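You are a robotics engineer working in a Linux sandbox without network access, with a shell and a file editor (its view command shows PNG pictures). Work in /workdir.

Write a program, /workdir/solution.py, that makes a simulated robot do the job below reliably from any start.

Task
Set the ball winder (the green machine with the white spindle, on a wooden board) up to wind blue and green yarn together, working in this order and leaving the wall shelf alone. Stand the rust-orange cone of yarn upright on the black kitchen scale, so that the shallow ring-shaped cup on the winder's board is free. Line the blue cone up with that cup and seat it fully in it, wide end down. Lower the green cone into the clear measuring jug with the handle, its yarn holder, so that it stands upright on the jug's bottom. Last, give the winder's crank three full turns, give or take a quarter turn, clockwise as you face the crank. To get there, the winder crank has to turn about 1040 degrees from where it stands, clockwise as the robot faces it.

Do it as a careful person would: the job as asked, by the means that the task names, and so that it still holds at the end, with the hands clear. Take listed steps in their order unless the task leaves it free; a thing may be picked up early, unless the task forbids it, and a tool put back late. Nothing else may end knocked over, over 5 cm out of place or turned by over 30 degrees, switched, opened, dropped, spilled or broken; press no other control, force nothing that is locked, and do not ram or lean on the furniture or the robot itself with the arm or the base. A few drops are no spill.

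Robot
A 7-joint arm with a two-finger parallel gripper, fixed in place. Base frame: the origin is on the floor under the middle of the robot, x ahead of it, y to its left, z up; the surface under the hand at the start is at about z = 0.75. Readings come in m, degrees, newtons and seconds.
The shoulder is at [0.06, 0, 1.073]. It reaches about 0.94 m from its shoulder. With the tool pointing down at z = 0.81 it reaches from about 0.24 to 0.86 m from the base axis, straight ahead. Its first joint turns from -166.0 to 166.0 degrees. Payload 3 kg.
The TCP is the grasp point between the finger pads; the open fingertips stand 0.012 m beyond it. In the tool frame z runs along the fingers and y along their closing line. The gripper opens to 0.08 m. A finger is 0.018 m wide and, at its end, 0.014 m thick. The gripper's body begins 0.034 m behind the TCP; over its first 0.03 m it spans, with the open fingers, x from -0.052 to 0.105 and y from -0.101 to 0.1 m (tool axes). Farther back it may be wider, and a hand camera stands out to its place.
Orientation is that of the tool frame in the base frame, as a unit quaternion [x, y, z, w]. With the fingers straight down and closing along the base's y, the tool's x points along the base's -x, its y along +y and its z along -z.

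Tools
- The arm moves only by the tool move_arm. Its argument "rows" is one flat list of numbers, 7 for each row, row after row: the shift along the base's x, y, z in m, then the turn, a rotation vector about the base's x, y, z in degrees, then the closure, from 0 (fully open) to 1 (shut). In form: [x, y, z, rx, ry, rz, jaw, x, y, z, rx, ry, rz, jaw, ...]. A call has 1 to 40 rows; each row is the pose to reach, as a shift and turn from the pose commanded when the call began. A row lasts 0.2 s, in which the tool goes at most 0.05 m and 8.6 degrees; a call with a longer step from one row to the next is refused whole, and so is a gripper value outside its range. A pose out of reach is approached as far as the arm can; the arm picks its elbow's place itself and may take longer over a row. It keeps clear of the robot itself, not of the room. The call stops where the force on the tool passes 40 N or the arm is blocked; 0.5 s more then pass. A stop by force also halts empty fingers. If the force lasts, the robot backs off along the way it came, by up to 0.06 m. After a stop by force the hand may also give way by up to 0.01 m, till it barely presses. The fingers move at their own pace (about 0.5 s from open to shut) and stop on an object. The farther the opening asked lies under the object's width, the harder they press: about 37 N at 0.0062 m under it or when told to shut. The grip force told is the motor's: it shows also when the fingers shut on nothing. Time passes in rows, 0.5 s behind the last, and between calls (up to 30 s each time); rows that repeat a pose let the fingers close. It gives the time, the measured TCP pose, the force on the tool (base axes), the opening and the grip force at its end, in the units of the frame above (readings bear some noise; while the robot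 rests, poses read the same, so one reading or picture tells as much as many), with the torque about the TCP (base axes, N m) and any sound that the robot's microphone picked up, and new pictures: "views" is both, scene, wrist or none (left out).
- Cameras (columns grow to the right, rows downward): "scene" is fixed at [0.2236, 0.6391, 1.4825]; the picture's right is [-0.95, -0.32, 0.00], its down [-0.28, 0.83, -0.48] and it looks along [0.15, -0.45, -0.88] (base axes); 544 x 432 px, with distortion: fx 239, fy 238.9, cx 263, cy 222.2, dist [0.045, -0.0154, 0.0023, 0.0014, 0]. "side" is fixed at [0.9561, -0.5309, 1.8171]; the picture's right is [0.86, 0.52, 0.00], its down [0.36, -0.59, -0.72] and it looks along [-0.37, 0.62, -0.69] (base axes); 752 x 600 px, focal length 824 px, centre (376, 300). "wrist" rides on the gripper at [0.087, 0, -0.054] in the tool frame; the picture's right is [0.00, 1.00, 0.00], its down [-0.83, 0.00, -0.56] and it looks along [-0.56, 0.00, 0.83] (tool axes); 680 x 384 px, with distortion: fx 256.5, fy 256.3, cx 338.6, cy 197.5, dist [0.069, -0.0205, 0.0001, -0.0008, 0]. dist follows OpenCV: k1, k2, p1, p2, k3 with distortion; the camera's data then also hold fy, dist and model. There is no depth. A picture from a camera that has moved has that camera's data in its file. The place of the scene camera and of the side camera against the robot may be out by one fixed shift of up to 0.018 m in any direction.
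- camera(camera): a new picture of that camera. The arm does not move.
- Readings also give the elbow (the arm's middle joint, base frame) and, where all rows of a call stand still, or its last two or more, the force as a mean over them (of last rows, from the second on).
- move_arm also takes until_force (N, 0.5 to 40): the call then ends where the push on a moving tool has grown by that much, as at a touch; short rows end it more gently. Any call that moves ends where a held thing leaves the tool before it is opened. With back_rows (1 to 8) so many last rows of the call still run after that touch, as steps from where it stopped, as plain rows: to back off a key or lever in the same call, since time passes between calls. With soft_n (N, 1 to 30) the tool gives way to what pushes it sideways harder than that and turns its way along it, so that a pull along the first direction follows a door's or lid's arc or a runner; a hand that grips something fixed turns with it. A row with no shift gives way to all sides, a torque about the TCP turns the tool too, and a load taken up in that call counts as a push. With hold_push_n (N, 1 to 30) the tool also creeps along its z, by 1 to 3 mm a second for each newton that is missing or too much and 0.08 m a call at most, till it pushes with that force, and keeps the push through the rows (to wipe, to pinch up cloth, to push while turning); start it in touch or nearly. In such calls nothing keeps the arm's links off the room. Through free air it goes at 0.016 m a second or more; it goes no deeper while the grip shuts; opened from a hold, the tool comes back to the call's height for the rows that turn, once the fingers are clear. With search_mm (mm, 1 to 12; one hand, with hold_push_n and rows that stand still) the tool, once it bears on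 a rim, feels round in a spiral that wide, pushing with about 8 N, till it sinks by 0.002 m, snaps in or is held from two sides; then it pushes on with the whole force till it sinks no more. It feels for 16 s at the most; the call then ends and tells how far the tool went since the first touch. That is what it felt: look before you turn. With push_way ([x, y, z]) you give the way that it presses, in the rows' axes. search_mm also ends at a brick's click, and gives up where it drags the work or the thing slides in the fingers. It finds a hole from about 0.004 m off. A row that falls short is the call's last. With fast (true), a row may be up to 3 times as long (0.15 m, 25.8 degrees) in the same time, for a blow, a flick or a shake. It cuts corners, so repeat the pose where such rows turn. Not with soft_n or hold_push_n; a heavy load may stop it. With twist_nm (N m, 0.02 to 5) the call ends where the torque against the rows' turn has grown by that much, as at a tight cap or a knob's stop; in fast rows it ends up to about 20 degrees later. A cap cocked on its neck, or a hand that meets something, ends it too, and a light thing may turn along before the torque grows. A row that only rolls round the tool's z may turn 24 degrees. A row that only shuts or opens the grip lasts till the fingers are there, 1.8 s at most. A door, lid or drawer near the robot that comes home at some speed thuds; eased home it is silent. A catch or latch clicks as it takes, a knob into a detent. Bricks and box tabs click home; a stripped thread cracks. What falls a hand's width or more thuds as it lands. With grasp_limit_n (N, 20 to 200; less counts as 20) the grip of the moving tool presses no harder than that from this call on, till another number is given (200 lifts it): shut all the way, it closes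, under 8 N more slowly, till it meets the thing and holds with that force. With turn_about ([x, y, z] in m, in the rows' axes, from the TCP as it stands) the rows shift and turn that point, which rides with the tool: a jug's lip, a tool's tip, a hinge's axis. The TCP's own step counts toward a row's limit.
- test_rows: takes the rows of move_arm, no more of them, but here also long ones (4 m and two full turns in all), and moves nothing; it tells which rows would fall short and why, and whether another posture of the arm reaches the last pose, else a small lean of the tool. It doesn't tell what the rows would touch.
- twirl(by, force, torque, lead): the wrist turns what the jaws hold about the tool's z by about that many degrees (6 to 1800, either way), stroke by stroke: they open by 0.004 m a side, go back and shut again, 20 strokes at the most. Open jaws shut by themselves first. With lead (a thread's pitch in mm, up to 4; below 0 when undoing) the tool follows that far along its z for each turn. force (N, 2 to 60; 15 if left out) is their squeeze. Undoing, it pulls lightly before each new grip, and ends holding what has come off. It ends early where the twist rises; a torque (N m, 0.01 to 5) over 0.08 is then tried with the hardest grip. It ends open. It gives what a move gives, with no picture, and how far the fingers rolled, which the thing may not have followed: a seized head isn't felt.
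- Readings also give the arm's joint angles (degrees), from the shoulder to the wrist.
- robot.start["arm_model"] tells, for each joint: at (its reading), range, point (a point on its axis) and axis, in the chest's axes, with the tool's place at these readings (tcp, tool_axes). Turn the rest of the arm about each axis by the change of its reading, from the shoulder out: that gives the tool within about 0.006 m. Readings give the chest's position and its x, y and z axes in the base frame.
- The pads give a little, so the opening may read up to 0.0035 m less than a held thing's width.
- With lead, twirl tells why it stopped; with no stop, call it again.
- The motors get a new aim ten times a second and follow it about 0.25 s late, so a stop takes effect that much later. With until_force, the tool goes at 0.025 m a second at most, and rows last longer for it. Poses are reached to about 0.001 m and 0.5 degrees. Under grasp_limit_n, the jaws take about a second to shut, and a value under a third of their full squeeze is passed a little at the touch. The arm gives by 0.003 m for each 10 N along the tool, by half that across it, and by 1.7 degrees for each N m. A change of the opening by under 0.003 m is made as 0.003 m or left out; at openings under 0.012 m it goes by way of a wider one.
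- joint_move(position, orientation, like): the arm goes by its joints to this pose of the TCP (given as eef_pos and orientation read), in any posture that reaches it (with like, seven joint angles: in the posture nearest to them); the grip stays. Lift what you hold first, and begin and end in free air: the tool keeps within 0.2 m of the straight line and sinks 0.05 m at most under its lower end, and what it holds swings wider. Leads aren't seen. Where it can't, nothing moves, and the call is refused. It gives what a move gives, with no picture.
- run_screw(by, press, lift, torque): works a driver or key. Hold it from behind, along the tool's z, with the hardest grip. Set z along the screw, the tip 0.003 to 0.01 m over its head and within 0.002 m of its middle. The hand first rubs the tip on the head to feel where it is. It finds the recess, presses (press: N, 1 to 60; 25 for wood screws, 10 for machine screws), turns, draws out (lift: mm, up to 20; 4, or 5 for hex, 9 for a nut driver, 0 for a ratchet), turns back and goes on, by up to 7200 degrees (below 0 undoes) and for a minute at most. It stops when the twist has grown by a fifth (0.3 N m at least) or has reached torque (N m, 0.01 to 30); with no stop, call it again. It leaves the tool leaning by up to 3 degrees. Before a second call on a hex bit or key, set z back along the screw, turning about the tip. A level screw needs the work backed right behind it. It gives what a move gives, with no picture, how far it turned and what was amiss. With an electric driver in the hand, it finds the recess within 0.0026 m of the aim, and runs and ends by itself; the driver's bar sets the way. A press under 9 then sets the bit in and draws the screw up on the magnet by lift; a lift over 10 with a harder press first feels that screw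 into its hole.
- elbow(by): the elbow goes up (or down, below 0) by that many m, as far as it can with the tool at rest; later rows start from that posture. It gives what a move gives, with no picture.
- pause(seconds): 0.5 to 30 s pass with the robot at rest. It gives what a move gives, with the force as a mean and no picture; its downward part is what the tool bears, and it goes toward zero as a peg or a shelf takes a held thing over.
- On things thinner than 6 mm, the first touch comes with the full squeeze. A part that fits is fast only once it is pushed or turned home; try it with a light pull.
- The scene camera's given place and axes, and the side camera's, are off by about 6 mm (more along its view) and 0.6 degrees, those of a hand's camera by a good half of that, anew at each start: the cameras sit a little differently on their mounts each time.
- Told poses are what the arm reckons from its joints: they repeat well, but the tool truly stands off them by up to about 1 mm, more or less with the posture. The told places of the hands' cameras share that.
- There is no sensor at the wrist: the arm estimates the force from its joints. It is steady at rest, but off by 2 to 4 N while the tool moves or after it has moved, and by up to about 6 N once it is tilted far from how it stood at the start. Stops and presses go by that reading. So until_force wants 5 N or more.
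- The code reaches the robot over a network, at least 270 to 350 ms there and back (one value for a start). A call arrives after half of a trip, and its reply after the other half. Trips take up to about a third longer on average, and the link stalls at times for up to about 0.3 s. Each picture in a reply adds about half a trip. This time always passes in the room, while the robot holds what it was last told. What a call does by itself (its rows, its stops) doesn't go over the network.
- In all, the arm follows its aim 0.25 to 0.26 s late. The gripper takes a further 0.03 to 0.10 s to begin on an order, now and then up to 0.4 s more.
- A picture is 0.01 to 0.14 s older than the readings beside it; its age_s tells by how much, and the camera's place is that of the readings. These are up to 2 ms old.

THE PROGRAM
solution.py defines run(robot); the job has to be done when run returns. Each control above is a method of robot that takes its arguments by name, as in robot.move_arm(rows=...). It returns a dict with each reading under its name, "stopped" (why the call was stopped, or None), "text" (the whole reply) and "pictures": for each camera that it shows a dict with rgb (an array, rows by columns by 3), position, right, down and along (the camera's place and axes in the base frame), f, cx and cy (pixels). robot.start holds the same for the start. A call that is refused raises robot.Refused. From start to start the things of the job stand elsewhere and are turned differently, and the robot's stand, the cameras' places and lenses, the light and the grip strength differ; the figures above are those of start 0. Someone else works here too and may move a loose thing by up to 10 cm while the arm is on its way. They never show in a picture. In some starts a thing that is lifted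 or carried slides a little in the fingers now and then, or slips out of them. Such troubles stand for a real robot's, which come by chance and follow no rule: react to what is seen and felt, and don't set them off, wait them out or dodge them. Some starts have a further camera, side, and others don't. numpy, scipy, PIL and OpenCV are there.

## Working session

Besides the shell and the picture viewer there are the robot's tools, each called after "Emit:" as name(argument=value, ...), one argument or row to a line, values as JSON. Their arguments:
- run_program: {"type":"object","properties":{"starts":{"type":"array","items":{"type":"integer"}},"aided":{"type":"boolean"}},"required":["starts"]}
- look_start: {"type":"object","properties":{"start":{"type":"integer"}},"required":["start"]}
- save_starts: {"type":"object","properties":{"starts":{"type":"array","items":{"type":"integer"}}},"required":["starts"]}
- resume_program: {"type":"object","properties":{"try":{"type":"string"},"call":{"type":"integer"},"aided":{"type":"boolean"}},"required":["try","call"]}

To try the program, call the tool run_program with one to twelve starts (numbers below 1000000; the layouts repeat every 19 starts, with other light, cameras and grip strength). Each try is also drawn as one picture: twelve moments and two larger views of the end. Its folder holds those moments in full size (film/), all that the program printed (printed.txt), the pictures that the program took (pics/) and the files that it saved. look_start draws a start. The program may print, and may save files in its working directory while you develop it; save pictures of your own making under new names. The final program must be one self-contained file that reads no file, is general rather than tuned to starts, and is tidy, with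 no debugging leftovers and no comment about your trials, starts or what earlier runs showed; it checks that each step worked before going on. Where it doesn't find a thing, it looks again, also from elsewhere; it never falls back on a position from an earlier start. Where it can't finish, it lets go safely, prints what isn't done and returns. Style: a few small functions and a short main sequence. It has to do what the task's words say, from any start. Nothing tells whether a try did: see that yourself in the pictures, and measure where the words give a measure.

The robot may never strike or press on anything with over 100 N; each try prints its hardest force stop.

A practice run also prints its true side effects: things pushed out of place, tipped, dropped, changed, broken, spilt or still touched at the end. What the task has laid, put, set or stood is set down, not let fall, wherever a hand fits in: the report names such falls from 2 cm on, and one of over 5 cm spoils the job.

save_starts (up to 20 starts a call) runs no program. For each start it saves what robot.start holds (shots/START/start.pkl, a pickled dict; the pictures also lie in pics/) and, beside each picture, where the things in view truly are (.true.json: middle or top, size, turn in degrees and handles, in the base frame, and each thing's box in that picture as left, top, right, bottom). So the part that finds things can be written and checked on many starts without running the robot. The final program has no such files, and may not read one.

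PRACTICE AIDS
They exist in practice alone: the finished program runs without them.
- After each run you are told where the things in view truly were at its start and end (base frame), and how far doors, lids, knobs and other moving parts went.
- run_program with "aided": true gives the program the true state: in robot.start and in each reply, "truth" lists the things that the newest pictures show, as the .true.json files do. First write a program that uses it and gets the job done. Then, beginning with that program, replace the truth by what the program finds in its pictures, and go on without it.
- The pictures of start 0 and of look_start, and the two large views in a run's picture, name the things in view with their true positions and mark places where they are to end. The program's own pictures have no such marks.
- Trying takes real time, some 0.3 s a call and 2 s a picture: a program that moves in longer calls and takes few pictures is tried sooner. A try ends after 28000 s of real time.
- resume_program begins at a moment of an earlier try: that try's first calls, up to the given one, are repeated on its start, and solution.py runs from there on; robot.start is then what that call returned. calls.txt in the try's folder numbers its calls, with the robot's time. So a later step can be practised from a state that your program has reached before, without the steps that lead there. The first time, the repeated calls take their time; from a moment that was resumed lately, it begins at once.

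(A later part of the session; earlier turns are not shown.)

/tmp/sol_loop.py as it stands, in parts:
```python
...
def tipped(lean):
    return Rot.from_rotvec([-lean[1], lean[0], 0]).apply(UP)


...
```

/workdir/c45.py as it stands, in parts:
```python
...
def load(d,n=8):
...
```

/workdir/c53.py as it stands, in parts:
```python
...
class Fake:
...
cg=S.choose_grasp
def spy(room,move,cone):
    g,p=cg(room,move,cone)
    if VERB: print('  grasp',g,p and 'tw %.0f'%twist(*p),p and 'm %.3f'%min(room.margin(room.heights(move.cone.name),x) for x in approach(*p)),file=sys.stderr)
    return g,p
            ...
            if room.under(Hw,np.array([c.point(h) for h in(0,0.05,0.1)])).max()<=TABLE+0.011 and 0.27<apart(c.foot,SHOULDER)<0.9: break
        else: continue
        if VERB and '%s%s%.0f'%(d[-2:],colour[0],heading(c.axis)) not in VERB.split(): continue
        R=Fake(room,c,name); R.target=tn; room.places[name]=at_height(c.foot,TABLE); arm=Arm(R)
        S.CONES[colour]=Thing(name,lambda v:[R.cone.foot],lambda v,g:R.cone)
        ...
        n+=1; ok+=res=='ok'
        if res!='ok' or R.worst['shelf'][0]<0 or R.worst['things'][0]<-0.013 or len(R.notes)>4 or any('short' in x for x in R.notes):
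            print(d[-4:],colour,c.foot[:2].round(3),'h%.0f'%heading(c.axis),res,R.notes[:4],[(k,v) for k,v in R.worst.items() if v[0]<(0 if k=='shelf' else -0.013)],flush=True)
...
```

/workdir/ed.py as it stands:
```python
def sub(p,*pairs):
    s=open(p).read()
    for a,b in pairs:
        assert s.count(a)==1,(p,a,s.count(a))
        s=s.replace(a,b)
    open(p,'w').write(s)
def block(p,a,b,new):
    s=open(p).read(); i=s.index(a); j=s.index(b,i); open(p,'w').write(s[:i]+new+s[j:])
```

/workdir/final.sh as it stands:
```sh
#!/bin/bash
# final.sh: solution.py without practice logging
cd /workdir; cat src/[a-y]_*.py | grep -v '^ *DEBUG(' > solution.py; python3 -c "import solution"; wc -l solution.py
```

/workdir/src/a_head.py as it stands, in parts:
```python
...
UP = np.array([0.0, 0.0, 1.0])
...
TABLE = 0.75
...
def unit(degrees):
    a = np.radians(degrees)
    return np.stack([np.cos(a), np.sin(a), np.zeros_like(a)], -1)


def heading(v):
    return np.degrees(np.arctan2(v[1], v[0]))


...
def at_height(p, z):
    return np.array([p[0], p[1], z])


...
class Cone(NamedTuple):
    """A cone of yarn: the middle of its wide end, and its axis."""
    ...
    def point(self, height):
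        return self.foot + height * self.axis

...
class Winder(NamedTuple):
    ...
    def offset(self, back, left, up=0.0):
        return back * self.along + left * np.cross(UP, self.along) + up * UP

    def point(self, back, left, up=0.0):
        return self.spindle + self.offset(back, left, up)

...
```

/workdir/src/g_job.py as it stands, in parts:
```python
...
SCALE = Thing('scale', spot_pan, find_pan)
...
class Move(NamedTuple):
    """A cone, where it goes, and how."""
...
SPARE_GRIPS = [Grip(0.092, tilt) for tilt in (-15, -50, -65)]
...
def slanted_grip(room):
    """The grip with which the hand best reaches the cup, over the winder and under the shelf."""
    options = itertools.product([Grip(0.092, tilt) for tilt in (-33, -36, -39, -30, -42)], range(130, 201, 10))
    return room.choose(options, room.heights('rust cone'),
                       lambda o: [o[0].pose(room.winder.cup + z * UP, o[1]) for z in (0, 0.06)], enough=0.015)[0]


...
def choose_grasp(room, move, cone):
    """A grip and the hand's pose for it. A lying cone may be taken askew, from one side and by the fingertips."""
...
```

Emit:
resume_program(
  try="041_start30003",
  call=33,
  aided=true,
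)

```text
start 30003: the program ran to its end; ended at 273 s after 84 calls; force stops 0; side effects: none; picture: runs/057_start30003/film.png
truly, at the start (base frame, m): cone of yarn middle [0.935, -0.08, 0.825], turned -90.0 degrees; kitchen scale pan top [0.758, 0.48, 0.768], turned -90.0 degrees; cone of yarn middle [0.417, 0.212, 0.809], turned 18.0 degrees; cone cup of the ball winder top [0.935, -0.08, 0.766], turned -90.0 degrees; cone of yarn middle [0.576, 0.181, 0.809], turned -54.0 degrees; dye jug top [0.484, 0.454, 0.754], turned 176.0 degrees; winder crank middle [0.676, -0.099, 0.83], turned to 40.0 degrees (shut 0.0, open 360.0); counter key middle [0.65, 0.032, 0.807], slid to -0.0 (shut 0.0, open 0.005); stirring stick middle [0.865, 0.047, 1.235], turned -90.0 degrees; number wheel middle [0.646, 0.054, 0.777], turned to -0.0 degrees (shut 0.0, open 360.0); row counter middle [0.65, 0.05, 0.775], turned -90.0 degrees; index card middle [0.665, 0.27, 0.75], turned -90.0 degrees
truly, at the end (base frame, m): cone of yarn middle [0.763, 0.491, 0.827], turned -26.0 degrees; kitchen scale pan top [0.758, 0.48, 0.768], turned -90.0 degrees; cone of yarn middle [0.417, 0.212, 0.809], turned 18.0 degrees; cone cup of the ball winder top [0.935, -0.08, 0.766], turned -90.0 degrees; cone of yarn middle [0.576, 0.181, 0.809], turned -54.0 degrees; dye jug top [0.484, 0.454, 0.754], turned 176.0 degrees; winder crank middle [0.676, -0.099, 0.83], turned to 40.0 degrees (shut 0.0, open 360.0); measuring jug middle [0.469, 0.455, 0.822], turned 176.0 degrees; kitchen scale tare button middle [0.654, 0.425, 0.769], slid to -0.0 (shut 0.0, open 0.002); kitchen scale middle [0.74, 0.48, 0.759], turned -90.0 degrees; sponge middle [0.42, 0.59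, 0.766]; wire drum brush middle [0.51, 0.755, 0.761], turned -90.0 degrees; hanging batten middle [0.575, 0.75, 0.756], turned -90.0 degrees; lock of wool middle [0.44, 0.73, 0.76], turned -90.0 degrees; carder feed roller middle [0.788, 0.812, 0.816], turned to 0.0 degrees (shut 0.0, open 360.0); index card middle [0.666, 0.275, 0.75], turned -91.0 degrees
truly, parts that move: winder crank turns from 0 (shut) to 360 (open) degrees: 40 at the start, 40 to 40 on the way, 40 at the end; counter key slides from 0 (shut) to 5 (open) mm: -0 at the start, -0 to -0 on the way, -0 at the end; number wheel turns from 0 (shut) to 360 (open) degrees: -0 at the start, -0 to -0 on the way, -0 at the end; kitchen scale tare button slides from 0 (shut) to 2 (open) mm: -0 at the start, -0 to -0 on the way, -0 at the end; winder spindle turns from 0 (shut) to 360 (open) degrees: 200 at the start, 200 to 200 on the way, 200 at the end; mister trigger turns from 0 (shut) to 20 (open) degrees: -0 at the start, -0 to -0 on the way, -0 at the end; yellow weft row slides from 0 (shut) to 90 (open) mm: 60 at the start, 60 to 60 on the way, 60 at the end; carder feed roller turns from 0 (shut) to 360 (open) degrees: 0 at the start, 0 to 0 on the way, 0 at the end
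the rust cone slipped out of the fingers
the rust cone slipped out of the fingers
the rust cone had fallen over
done
calls 84 pics 23 clock 272.4 cpu 18
```

Emit:
resume_program(
  try="041_start30003",
  call=65,
  aided=true,
)

```text
start 30003: the program ran to its end; ended at 321 s after 92 calls; force stops 0; side effects: stamp was pushed out of place; rust cone was dropped, not set down; picture: runs/058_start30003/film.png
truly, at the start (base frame, m): cone of yarn middle [0.935, -0.08, 0.825], turned -90.0 degrees; kitchen scale pan top [0.758, 0.48, 0.768], turned -90.0 degrees; cone of yarn middle [0.417, 0.212, 0.809], turned 18.0 degrees; cone cup of the ball winder top [0.935, -0.08, 0.766], turned -90.0 degrees; cone of yarn middle [0.576, 0.181, 0.809], turned -54.0 degrees; dye jug top [0.484, 0.454, 0.754], turned 176.0 degrees; winder crank middle [0.676, -0.099, 0.83], turned to 40.0 degrees (shut 0.0, open 360.0); counter key middle [0.65, 0.032, 0.807], slid to -0.0 (shut 0.0, open 0.005); stirring stick middle [0.865, 0.047, 1.235], turned -90.0 degrees; number wheel middle [0.646, 0.054, 0.777], turned to -0.0 degrees (shut 0.0, open 360.0); row counter middle [0.65, 0.05, 0.775], turned -90.0 degrees; index card middle [0.665, 0.27, 0.75], turned -90.0 degrees
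truly, at the end (base frame, m): cone of yarn middle [0.754, 0.598, 0.818], turned -44.0 degrees; kitchen scale pan top [0.758, 0.48, 0.768], turned -90.0 degrees; cone of yarn middle [0.417, 0.212, 0.809], turned 18.0 degrees; cone cup of the ball winder top [0.935, -0.08, 0.766], turned -90.0 degrees; cone of yarn middle [0.576, 0.181, 0.809], turned -54.0 degrees; dye jug top [0.454, 0.444, 0.754], turned 175.0 degrees; winder crank middle [0.676, -0.099, 0.83], turned to 40.0 degrees (shut 0.0, open 360.0); measuring jug middle [0.439, 0.445, 0.822], turned 175.0 degrees; sponge middle [0.42, 0.59, 0.766]; kitchen scale tare button middle [0.654, 0.425, 0.769], slid to -0.0 (shut 0.0, open 0.002); index card middle [0.665, 0.27, 0.75], turned -90.0 degrees; kitchen scale middle [0.74, 0.48, 0.759], turned -90.0 degrees; rubber stamp middle [0.781, 0.491, 0.807], turned -61.0 degrees; wire drum brush middle [0.51, 0.755, 0.761], turned -90.0 degrees; lock of wool middle [0.44, 0.73, 0.76], turned -90.0 degrees; lock of wool middle [0.385, 0.73, 0.76], turned -90.0 degrees
truly, parts that move: winder crank turns from 0 (shut) to 360 (open) degrees: 40 at the start, 40 to 40 on the way, 40 at the end; counter key slides from 0 (shut) to 5 (open) mm: -0 at the start, -0 to -0 on the way, -0 at the end; number wheel turns from 0 (shut) to 360 (open) degrees: -0 at the start, -0 to -0 on the way, -0 at the end; kitchen scale tare button slides from 0 (shut) to 2 (open) mm: -0 at the start, -0 to -0 on the way, -0 at the end; mister trigger turns from 0 (shut) to 20 (open) degrees: -0 at the start, -0 to -0 on the way, -0 at the end; carder feed roller turns from 0 (shut) to 360 (open) degrees: 0 at the start, 0 to 0 on the way, 0 at the end; winder spindle turns from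 0 (shut) to 360 (open) degrees: 200 at the start, 200 to 200 on the way, 200 at the end; yellow weft row slides from 0 (shut) to 90 (open) mm: 60 at the start, 60 to 60 on the way, 60 at the end
FAILED the rust cone would not stand in its place
calls 92 pics 44 clock 320.7 cpu 32
```

```bash
cd /workdir && for d in runs/05[78]_*; do echo == $d; grep -E "lean|left the tool|grip/pick|set_down/deliver/move|PIC .* deliver|tilt ([3-9]|[0-9][0-9])" $d/log.txt | sed 's/ q \[[^]]*\]//' | cut -c1-150 | uniq | head -22; done
```

```text
== runs/057_start30003
      cone [ 0.895 -0.029  0.83 ] tilt 11 yaw -94.0 rel [ 18.  -8. -73.]
      cone [ 0.892 -0.032  0.83 ] tilt 9 yaw -94.0 rel [ 136. -512. -181.]
      cone [ 0.892 -0.032  0.83 ] tilt 9 yaw -94.0 rel [  44.  -42. -150.]
      cone [ 0.892 -0.032  0.83 ] tilt 9 yaw -94.0 rel [ 105. -142. -180.]
        . lean 11.51
      cone [ 0.892 -0.032  0.83 ] tilt 9 yaw -94.0 rel [  6.  -6. -88.]
      cone [ 0.892 -0.032  0.83 ] tilt 9 yaw -94.0 rel [  6.  -6. -28.]
18 t117 move_ 4 grip/pick/move_cone [0.886, -0.026, 0.858] r0.83 tw110 ti-33 w 0.0546 F [1.8, -0.9, 0.1]  
19 t121 move_ 22 carry/deliver/move_cone [0.776, 0.083, 0.891] r0.72 tw117 ti-33 w 0.0 F [3.0, 0.4, 0.9] stopped in row 7: the held thing left the too
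      cone [0.839 0.037 0.818] tilt 20 yaw -86.0 rel [ 125. -453. -192.]
      cone [0.839 0.037 0.818] tilt 20 yaw -86.0 rel [  96.  -72. -192.]
      cone [0.839 0.037 0.818] tilt 20 yaw -86.0 rel [ 171. -163. -192.]
        . lean 19.59
      cone [0.839 0.037 0.818] tilt 20 yaw -86.0 rel [  35.  -13. -192.]
      cone [0.839 0.037 0.818] tilt 20 yaw -86.0 rel [ 101. -111. -192.]
        . lean 22.68
35 t156 move_ 4 grip/pick/move_cone [0.838, 0.025, 0.844] r0.78 tw111 ti-14 w 0.0548 F [2.5, -0.9, 1.8]  
36 t160 move_ 21 carry/deliver/move_cone [0.718, 0.166, 0.887] r0.68 tw120 ti-33 w 0.0 F [3.9, 0.2, -0.2] stopped in row 9: the held thing left the to
      cone [0.728 0.184 0.779] tilt 96 yaw 176.0 rel [  14. -305. -230.]
      cone [0.728 0.184 0.779] tilt 96 yaw 176.0 rel [  46.   -3. -231.]
      cone [0.728 0.184 0.779] tilt 96 yaw 176.0 rel [ 133.  -84. -232.]
      cone [0.728 0.184 0.779] tilt 96 yaw 176.0 rel [  76.  107. -231.]
== runs/058_start30003
      cone [0.754 0.598 0.818] tilt 22 yaw -44.0 rel [  40.  113. -188.]
      cone [0.754 0.598 0.818] tilt 22 yaw -44.0 rel [  11.   77. -192.]
      cone [0.754 0.598 0.818] tilt 22 yaw -44.0 rel [ 120.   32. -192.]
      cone [0.754 0.598 0.818] tilt 22 yaw -44.0 rel [  -2.  191. -193.]
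      cone [0.754 0.598 0.818] tilt 22 yaw -44.0 rel [  40.  109. -192.]
      cone [0.754 0.598 0.818] tilt 22 yaw -44.0 rel [  32.   45. -192.]
      cone [0.754 0.598 0.818] tilt 22 yaw -44.0 rel [ 140.    9. -192.]
        . lean 23.27
      cone [0.754 0.598 0.818] tilt 22 yaw -44.0 rel [  33.  140. -193.]
      cone [0.754 0.598 0.818] tilt 22 yaw -44.0 rel [  29.   47. -192.]
      cone [0.754 0.598 0.818] tilt 22 yaw -44.0 rel [ 137.   10. -192.]
        . lean 21.78
      cone [0.754 0.598 0.818] tilt 22 yaw -44.0 rel [  33.  139. -192.]
      cone [0.754 0.598 0.818] tilt 22 yaw -44.0 rel [  32.    5. -192.]
      cone [0.754 0.598 0.818] tilt 22 yaw -44.0 rel [ 141.  -29. -192.]
        . lean 22.37
      cone [0.754 0.598 0.818] tilt 22 yaw -44.0 rel [  34.  140. -192.]
      cone [0.754 0.598 0.818] tilt 22 yaw -44.0 rel [  31.   46. -193.]
      cone [0.754 0.598 0.818] tilt 22 yaw -44.0 rel [ 139.    9. -192.]
        . lean 23.99
      cone [0.754 0.598 0.818] tilt 22 yaw -44.0 rel [  34.  140. -192.]
      cone [0.754 0.598 0.818] tilt 22 yaw -44.0 rel [  29.   49. -192.]
```

```bash
cd /workdir && grep -v -E "^ +\. (stand|pan)|0.417 0.212|0.576 0.181|crank" runs/058_start30003/log.txt | sed 's/ q \[[^]]*\]//' | cut -c1-170 | head -48; grep -c MOVED runs/058_start30003/log.txt; grep MOVED runs/058_start30003/log.txt; ls runs/058_start30003/pics | head -4
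```

```text
      cone [0.754 0.575 0.827] tilt 1 yaw -47.0 rel [-31.  61. -38.]
        . margin 17.65
        . margin 34.47
        . margin 24.73
        . margin 11.32
1 t160 move_ 7 move_to/look_down/seek [0.714, 0.484, 1.006] r0.81 tw133 ti-34 w 0.0271 F [2.6, 1.8, 0.7]  
2 t162 move_ 4 grip/look_down/seek [0.714, 0.484, 1.006] r0.81 tw133 ti-34 w 0.08 F [2.6, 1.7, 0.6]  
3 PIC 0 look_down seek move_cone
      cone [0.754 0.598 0.818] tilt 22 yaw -44.0 rel [  40.  113. -188.]
      MOVED rubber stamp [0.771 0.512 0.838] -> [0.781 0.491 0.807]
        . margin 37.73
        . margin 24.67
        . margin 24.91
4 t164 move_ 5 move_to/look_down/seek [0.743, 0.521, 1.01] r0.86 tw133 ti-34 w 0.08 F [3.4, 1.5, 0.9]  
5 PIC 1 look_down seek move_cone
      cone [0.754 0.598 0.818] tilt 22 yaw -44.0 rel [  11.   77. -192.]
        . margin 33.69
        . margin 24.74
        . margin 24.99
6 t167 move_ 6 move_to/look_down/seek [0.634, 0.566, 1.01] r0.81 tw133 ti-34 w 0.08 F [2.9, -1.0, 1.7]  
7 PIC 2 look_down seek move_cone
      cone [0.754 0.598 0.818] tilt 22 yaw -44.0 rel [ 120.   32. -192.]
        . margin 33.69
        . margin 24.75
        . margin 24.57
8 t171 move_ 9 move_to/look_down/seek [0.756, 0.407, 1.011] r0.81 tw133 ti-34 w 0.08 F [2.6, 0.5, 0.1]  
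9 PIC 3 look_down seek move_cone
      cone [0.754 0.598 0.818] tilt 22 yaw -44.0 rel [  -2.  191. -193.]
        . fallen 1.0
        . margin -4.0
        . margin -12.0
        . margin 34.68
        . margin 24.73
        . margin 24.75
10 t176 move_ 6 move_to/look_down/seek [0.714, 0.489, 1.01] r0.82 tw133 ti-34 w 0.08 F [3.8, -1.0, 0.6]  
11 PIC 4 look_down seek move_cone
      cone [0.754 0.598 0.818] tilt 22 yaw -44.0 rel [  40.  109. -192.]
        . margin 21.97
        . margin 4.5
        . margin 24.73
        . margin 24.73
12 t180 move_ 9 withdraw/move_to/look_down [0.54, 0.359, 1.04] r0.60 tw133 ti-34 w 0.08 F [0.3, 1.7, 0.5]  
13 t182 joint 0 swing/move_to/look_down [0.521, 0.384, 1.04] r0.60 tw180 ti-34 w 0.08 F [0.3, -0.7, -0.5]  
14 t185 move_ 10 move_to/look_down/seek [0.722, 0.552, 1.01] r0.86 tw180 ti-34 w 0.08 F [2.9, 0.1, -0.7]  
15 PIC 5 look_down seek move_cone
      cone [0.754 0.598 0.818] tilt 22 yaw -44.0 rel [  32.   45. -192.]
        . margin 16.03
        . margin 4.5
1
      MOVED rubber stamp [0.771 0.512 0.838] -> [0.781 0.491 0.807]
090_wrist.json
090_wrist.png
092_wrist.json
092_wrist.png
```

View /workdir/runs/058_start30003/film.png

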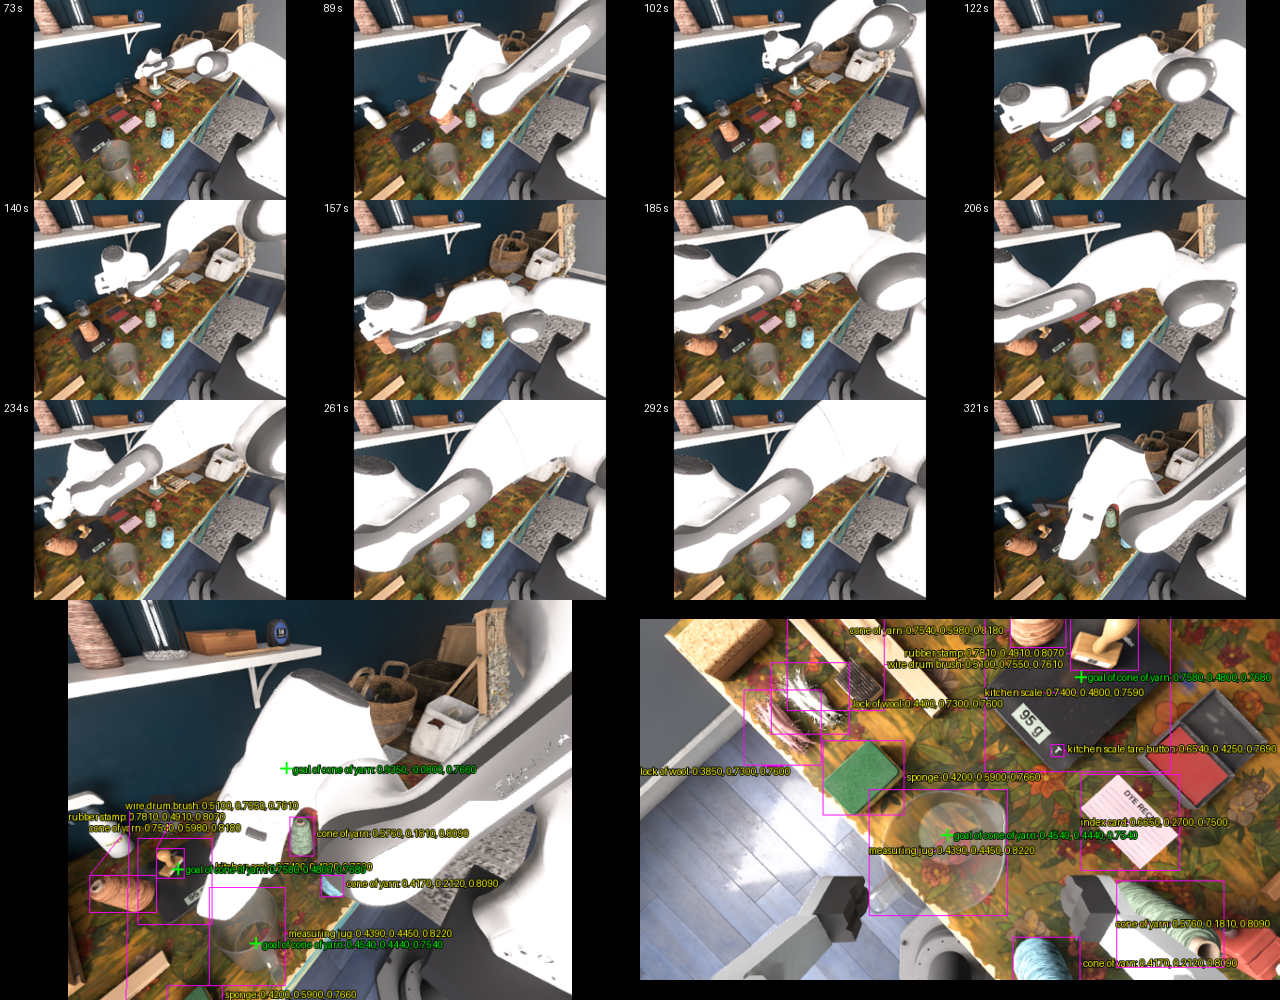

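```bash
cd /workdir && ./final.sh && python3 - <<'E'
from ed import sub
sub('c53.py',("        else: continue\n        if VERB and","        else: continue\n        if os.environ.get('STAND'): c=Cone(at_height(c.point(0.05),TABLE))\n        if VERB and"),
("    if VERB: print('  grasp'","    if os.environ.get('STAND') and not FORCED and g==move.grip:\n        FORCED.append(1); g,p=cg(room,move._replace(grip=SPARE_GRIPS[rng.integers(3)]),cone)\n    if VERB: print('  grasp'"),
("        R=Fake(room,c,name);","        FORCED=[]; R=Fake(room,c,name);"),
("or len(R.notes)>4 or","or len(R.notes)>4 or os.environ.get('STAND') and any('laid' in x for x in R.notes) or"))
E
export OMP_NUM_THREADS=1; (STAND=1 timeout 560 python3 c53.py 0 6 40 > f0.txt 2>&1 & STAND=1 timeout 560 python3 c53.py 1 6 40 > f1.txt 2>&1; wait); cut -c1-260 f0.txt f1.txt
```

```text
1079 solution.py
cases 60 ok 60
cases 54 ok 54
```

```bash
cd /workdir && cat > c63.py <<'E'
from c45 import *
part=int(sys.argv[1]); rng=np.random.default_rng(part); n=bad=0
for f in sorted(glob.glob('rooms/*.pkl'))[part::2]:
    room=pickle.load(open(f,'rb')); g=slanted_grip(room); w=room.winder; left=heading(w.offset(0,1)); C=[]
    for b in(0.07,0.11,0.15):
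        for t in(13,23): C.append(('edge%.2f/%d'%(b,t),w.point(b,0.08+0.02,0.036*np.sin(np.radians(t))),left,t))
    for a in range(0,360,60): C.append(('rim%d'%a,w.cup+0.018*unit(left+a)+0.005*UP,left+a+180,8))
    for a,dist in((180,0.14),(90,0.1),(-90,0.1)): C.append(('scale%d'%a,at_height(room.places['scale'],TABLE+0.013)+dist*unit(heading(w.along)+a),heading(w.along)+a,23))
    out=[]
    for name,foot,h,t in C:
        cone=Cone(foot,tipped(np.radians(t)*unit(h)[:2])); colour='rust' if 'scale' in name else 'blue'
        grip,pose=choose_grasp(room,Move(colour,SCALE,0.04,g),cone); n+=1
        if grip is None:
            bad+=1; up=choose_grasp(room,Move(colour,SCALE,0.04,g),Cone(cone.point(0.092)-0.092*UP))[0]; out.append((name,up and up.tilt))
    print(f[6:10],out,flush=True)
print(n,bad)
E
export OMP_NUM_THREADS=1; (timeout 560 python3 c63.py 0 > f0.txt 2>&1 & timeout 560 python3 c63.py 1 > f1.txt 2>&1; wait); cut -c1-260 f0.txt f1.txt
```

```text
2001 [('scale180', None), ('scale90', None)]
2003 []
2005 []
2007 []
2009 []
2011 []
2013 []
2015 []
2017 []
2019 []
150 2
2002 []
2004 []
2006 []
2008 []
2010 []
2012 [('scale90', None)]
2014 []
2016 [('scale90', None)]
2018 []
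135 2
```

```bash
cd /workdir && ./final.sh && awk 'length>120' solution.py | wc -l; grep -c DEBUG solution.py; cp solution.py v/cand_059.py; md5sum solution.py; diff v/cand_053.py solution.py
```

```text
1079 solution.py
0
0
17dd452ecc6fd8b5948f66d05fd04c8e  solution.py
28c28,29
< LEAN_SEEN = {'rust': 9, 'blue': 4, 'green': 9}  # degrees from which a cone's outline shows a lean
---
> # Degrees from which a cone's outline shows a lean; rust hardly stands out from wood.
> LEAN_SEEN = {'rust': 22, 'blue': 4, 'green': 9}
946c947,948
<         return way[::-1] + [(way[0][0], held.pose(place, y)[1]) for y in np.linspace(twist(*arm.pose), yaw, 12)]
---
>         turning = np.linspace(twist(*arm.pose), yaw, 12) if lying else []
>         return way[::-1] + [(way[0][0], held.pose(place, y)[1]) for y in turning]
```

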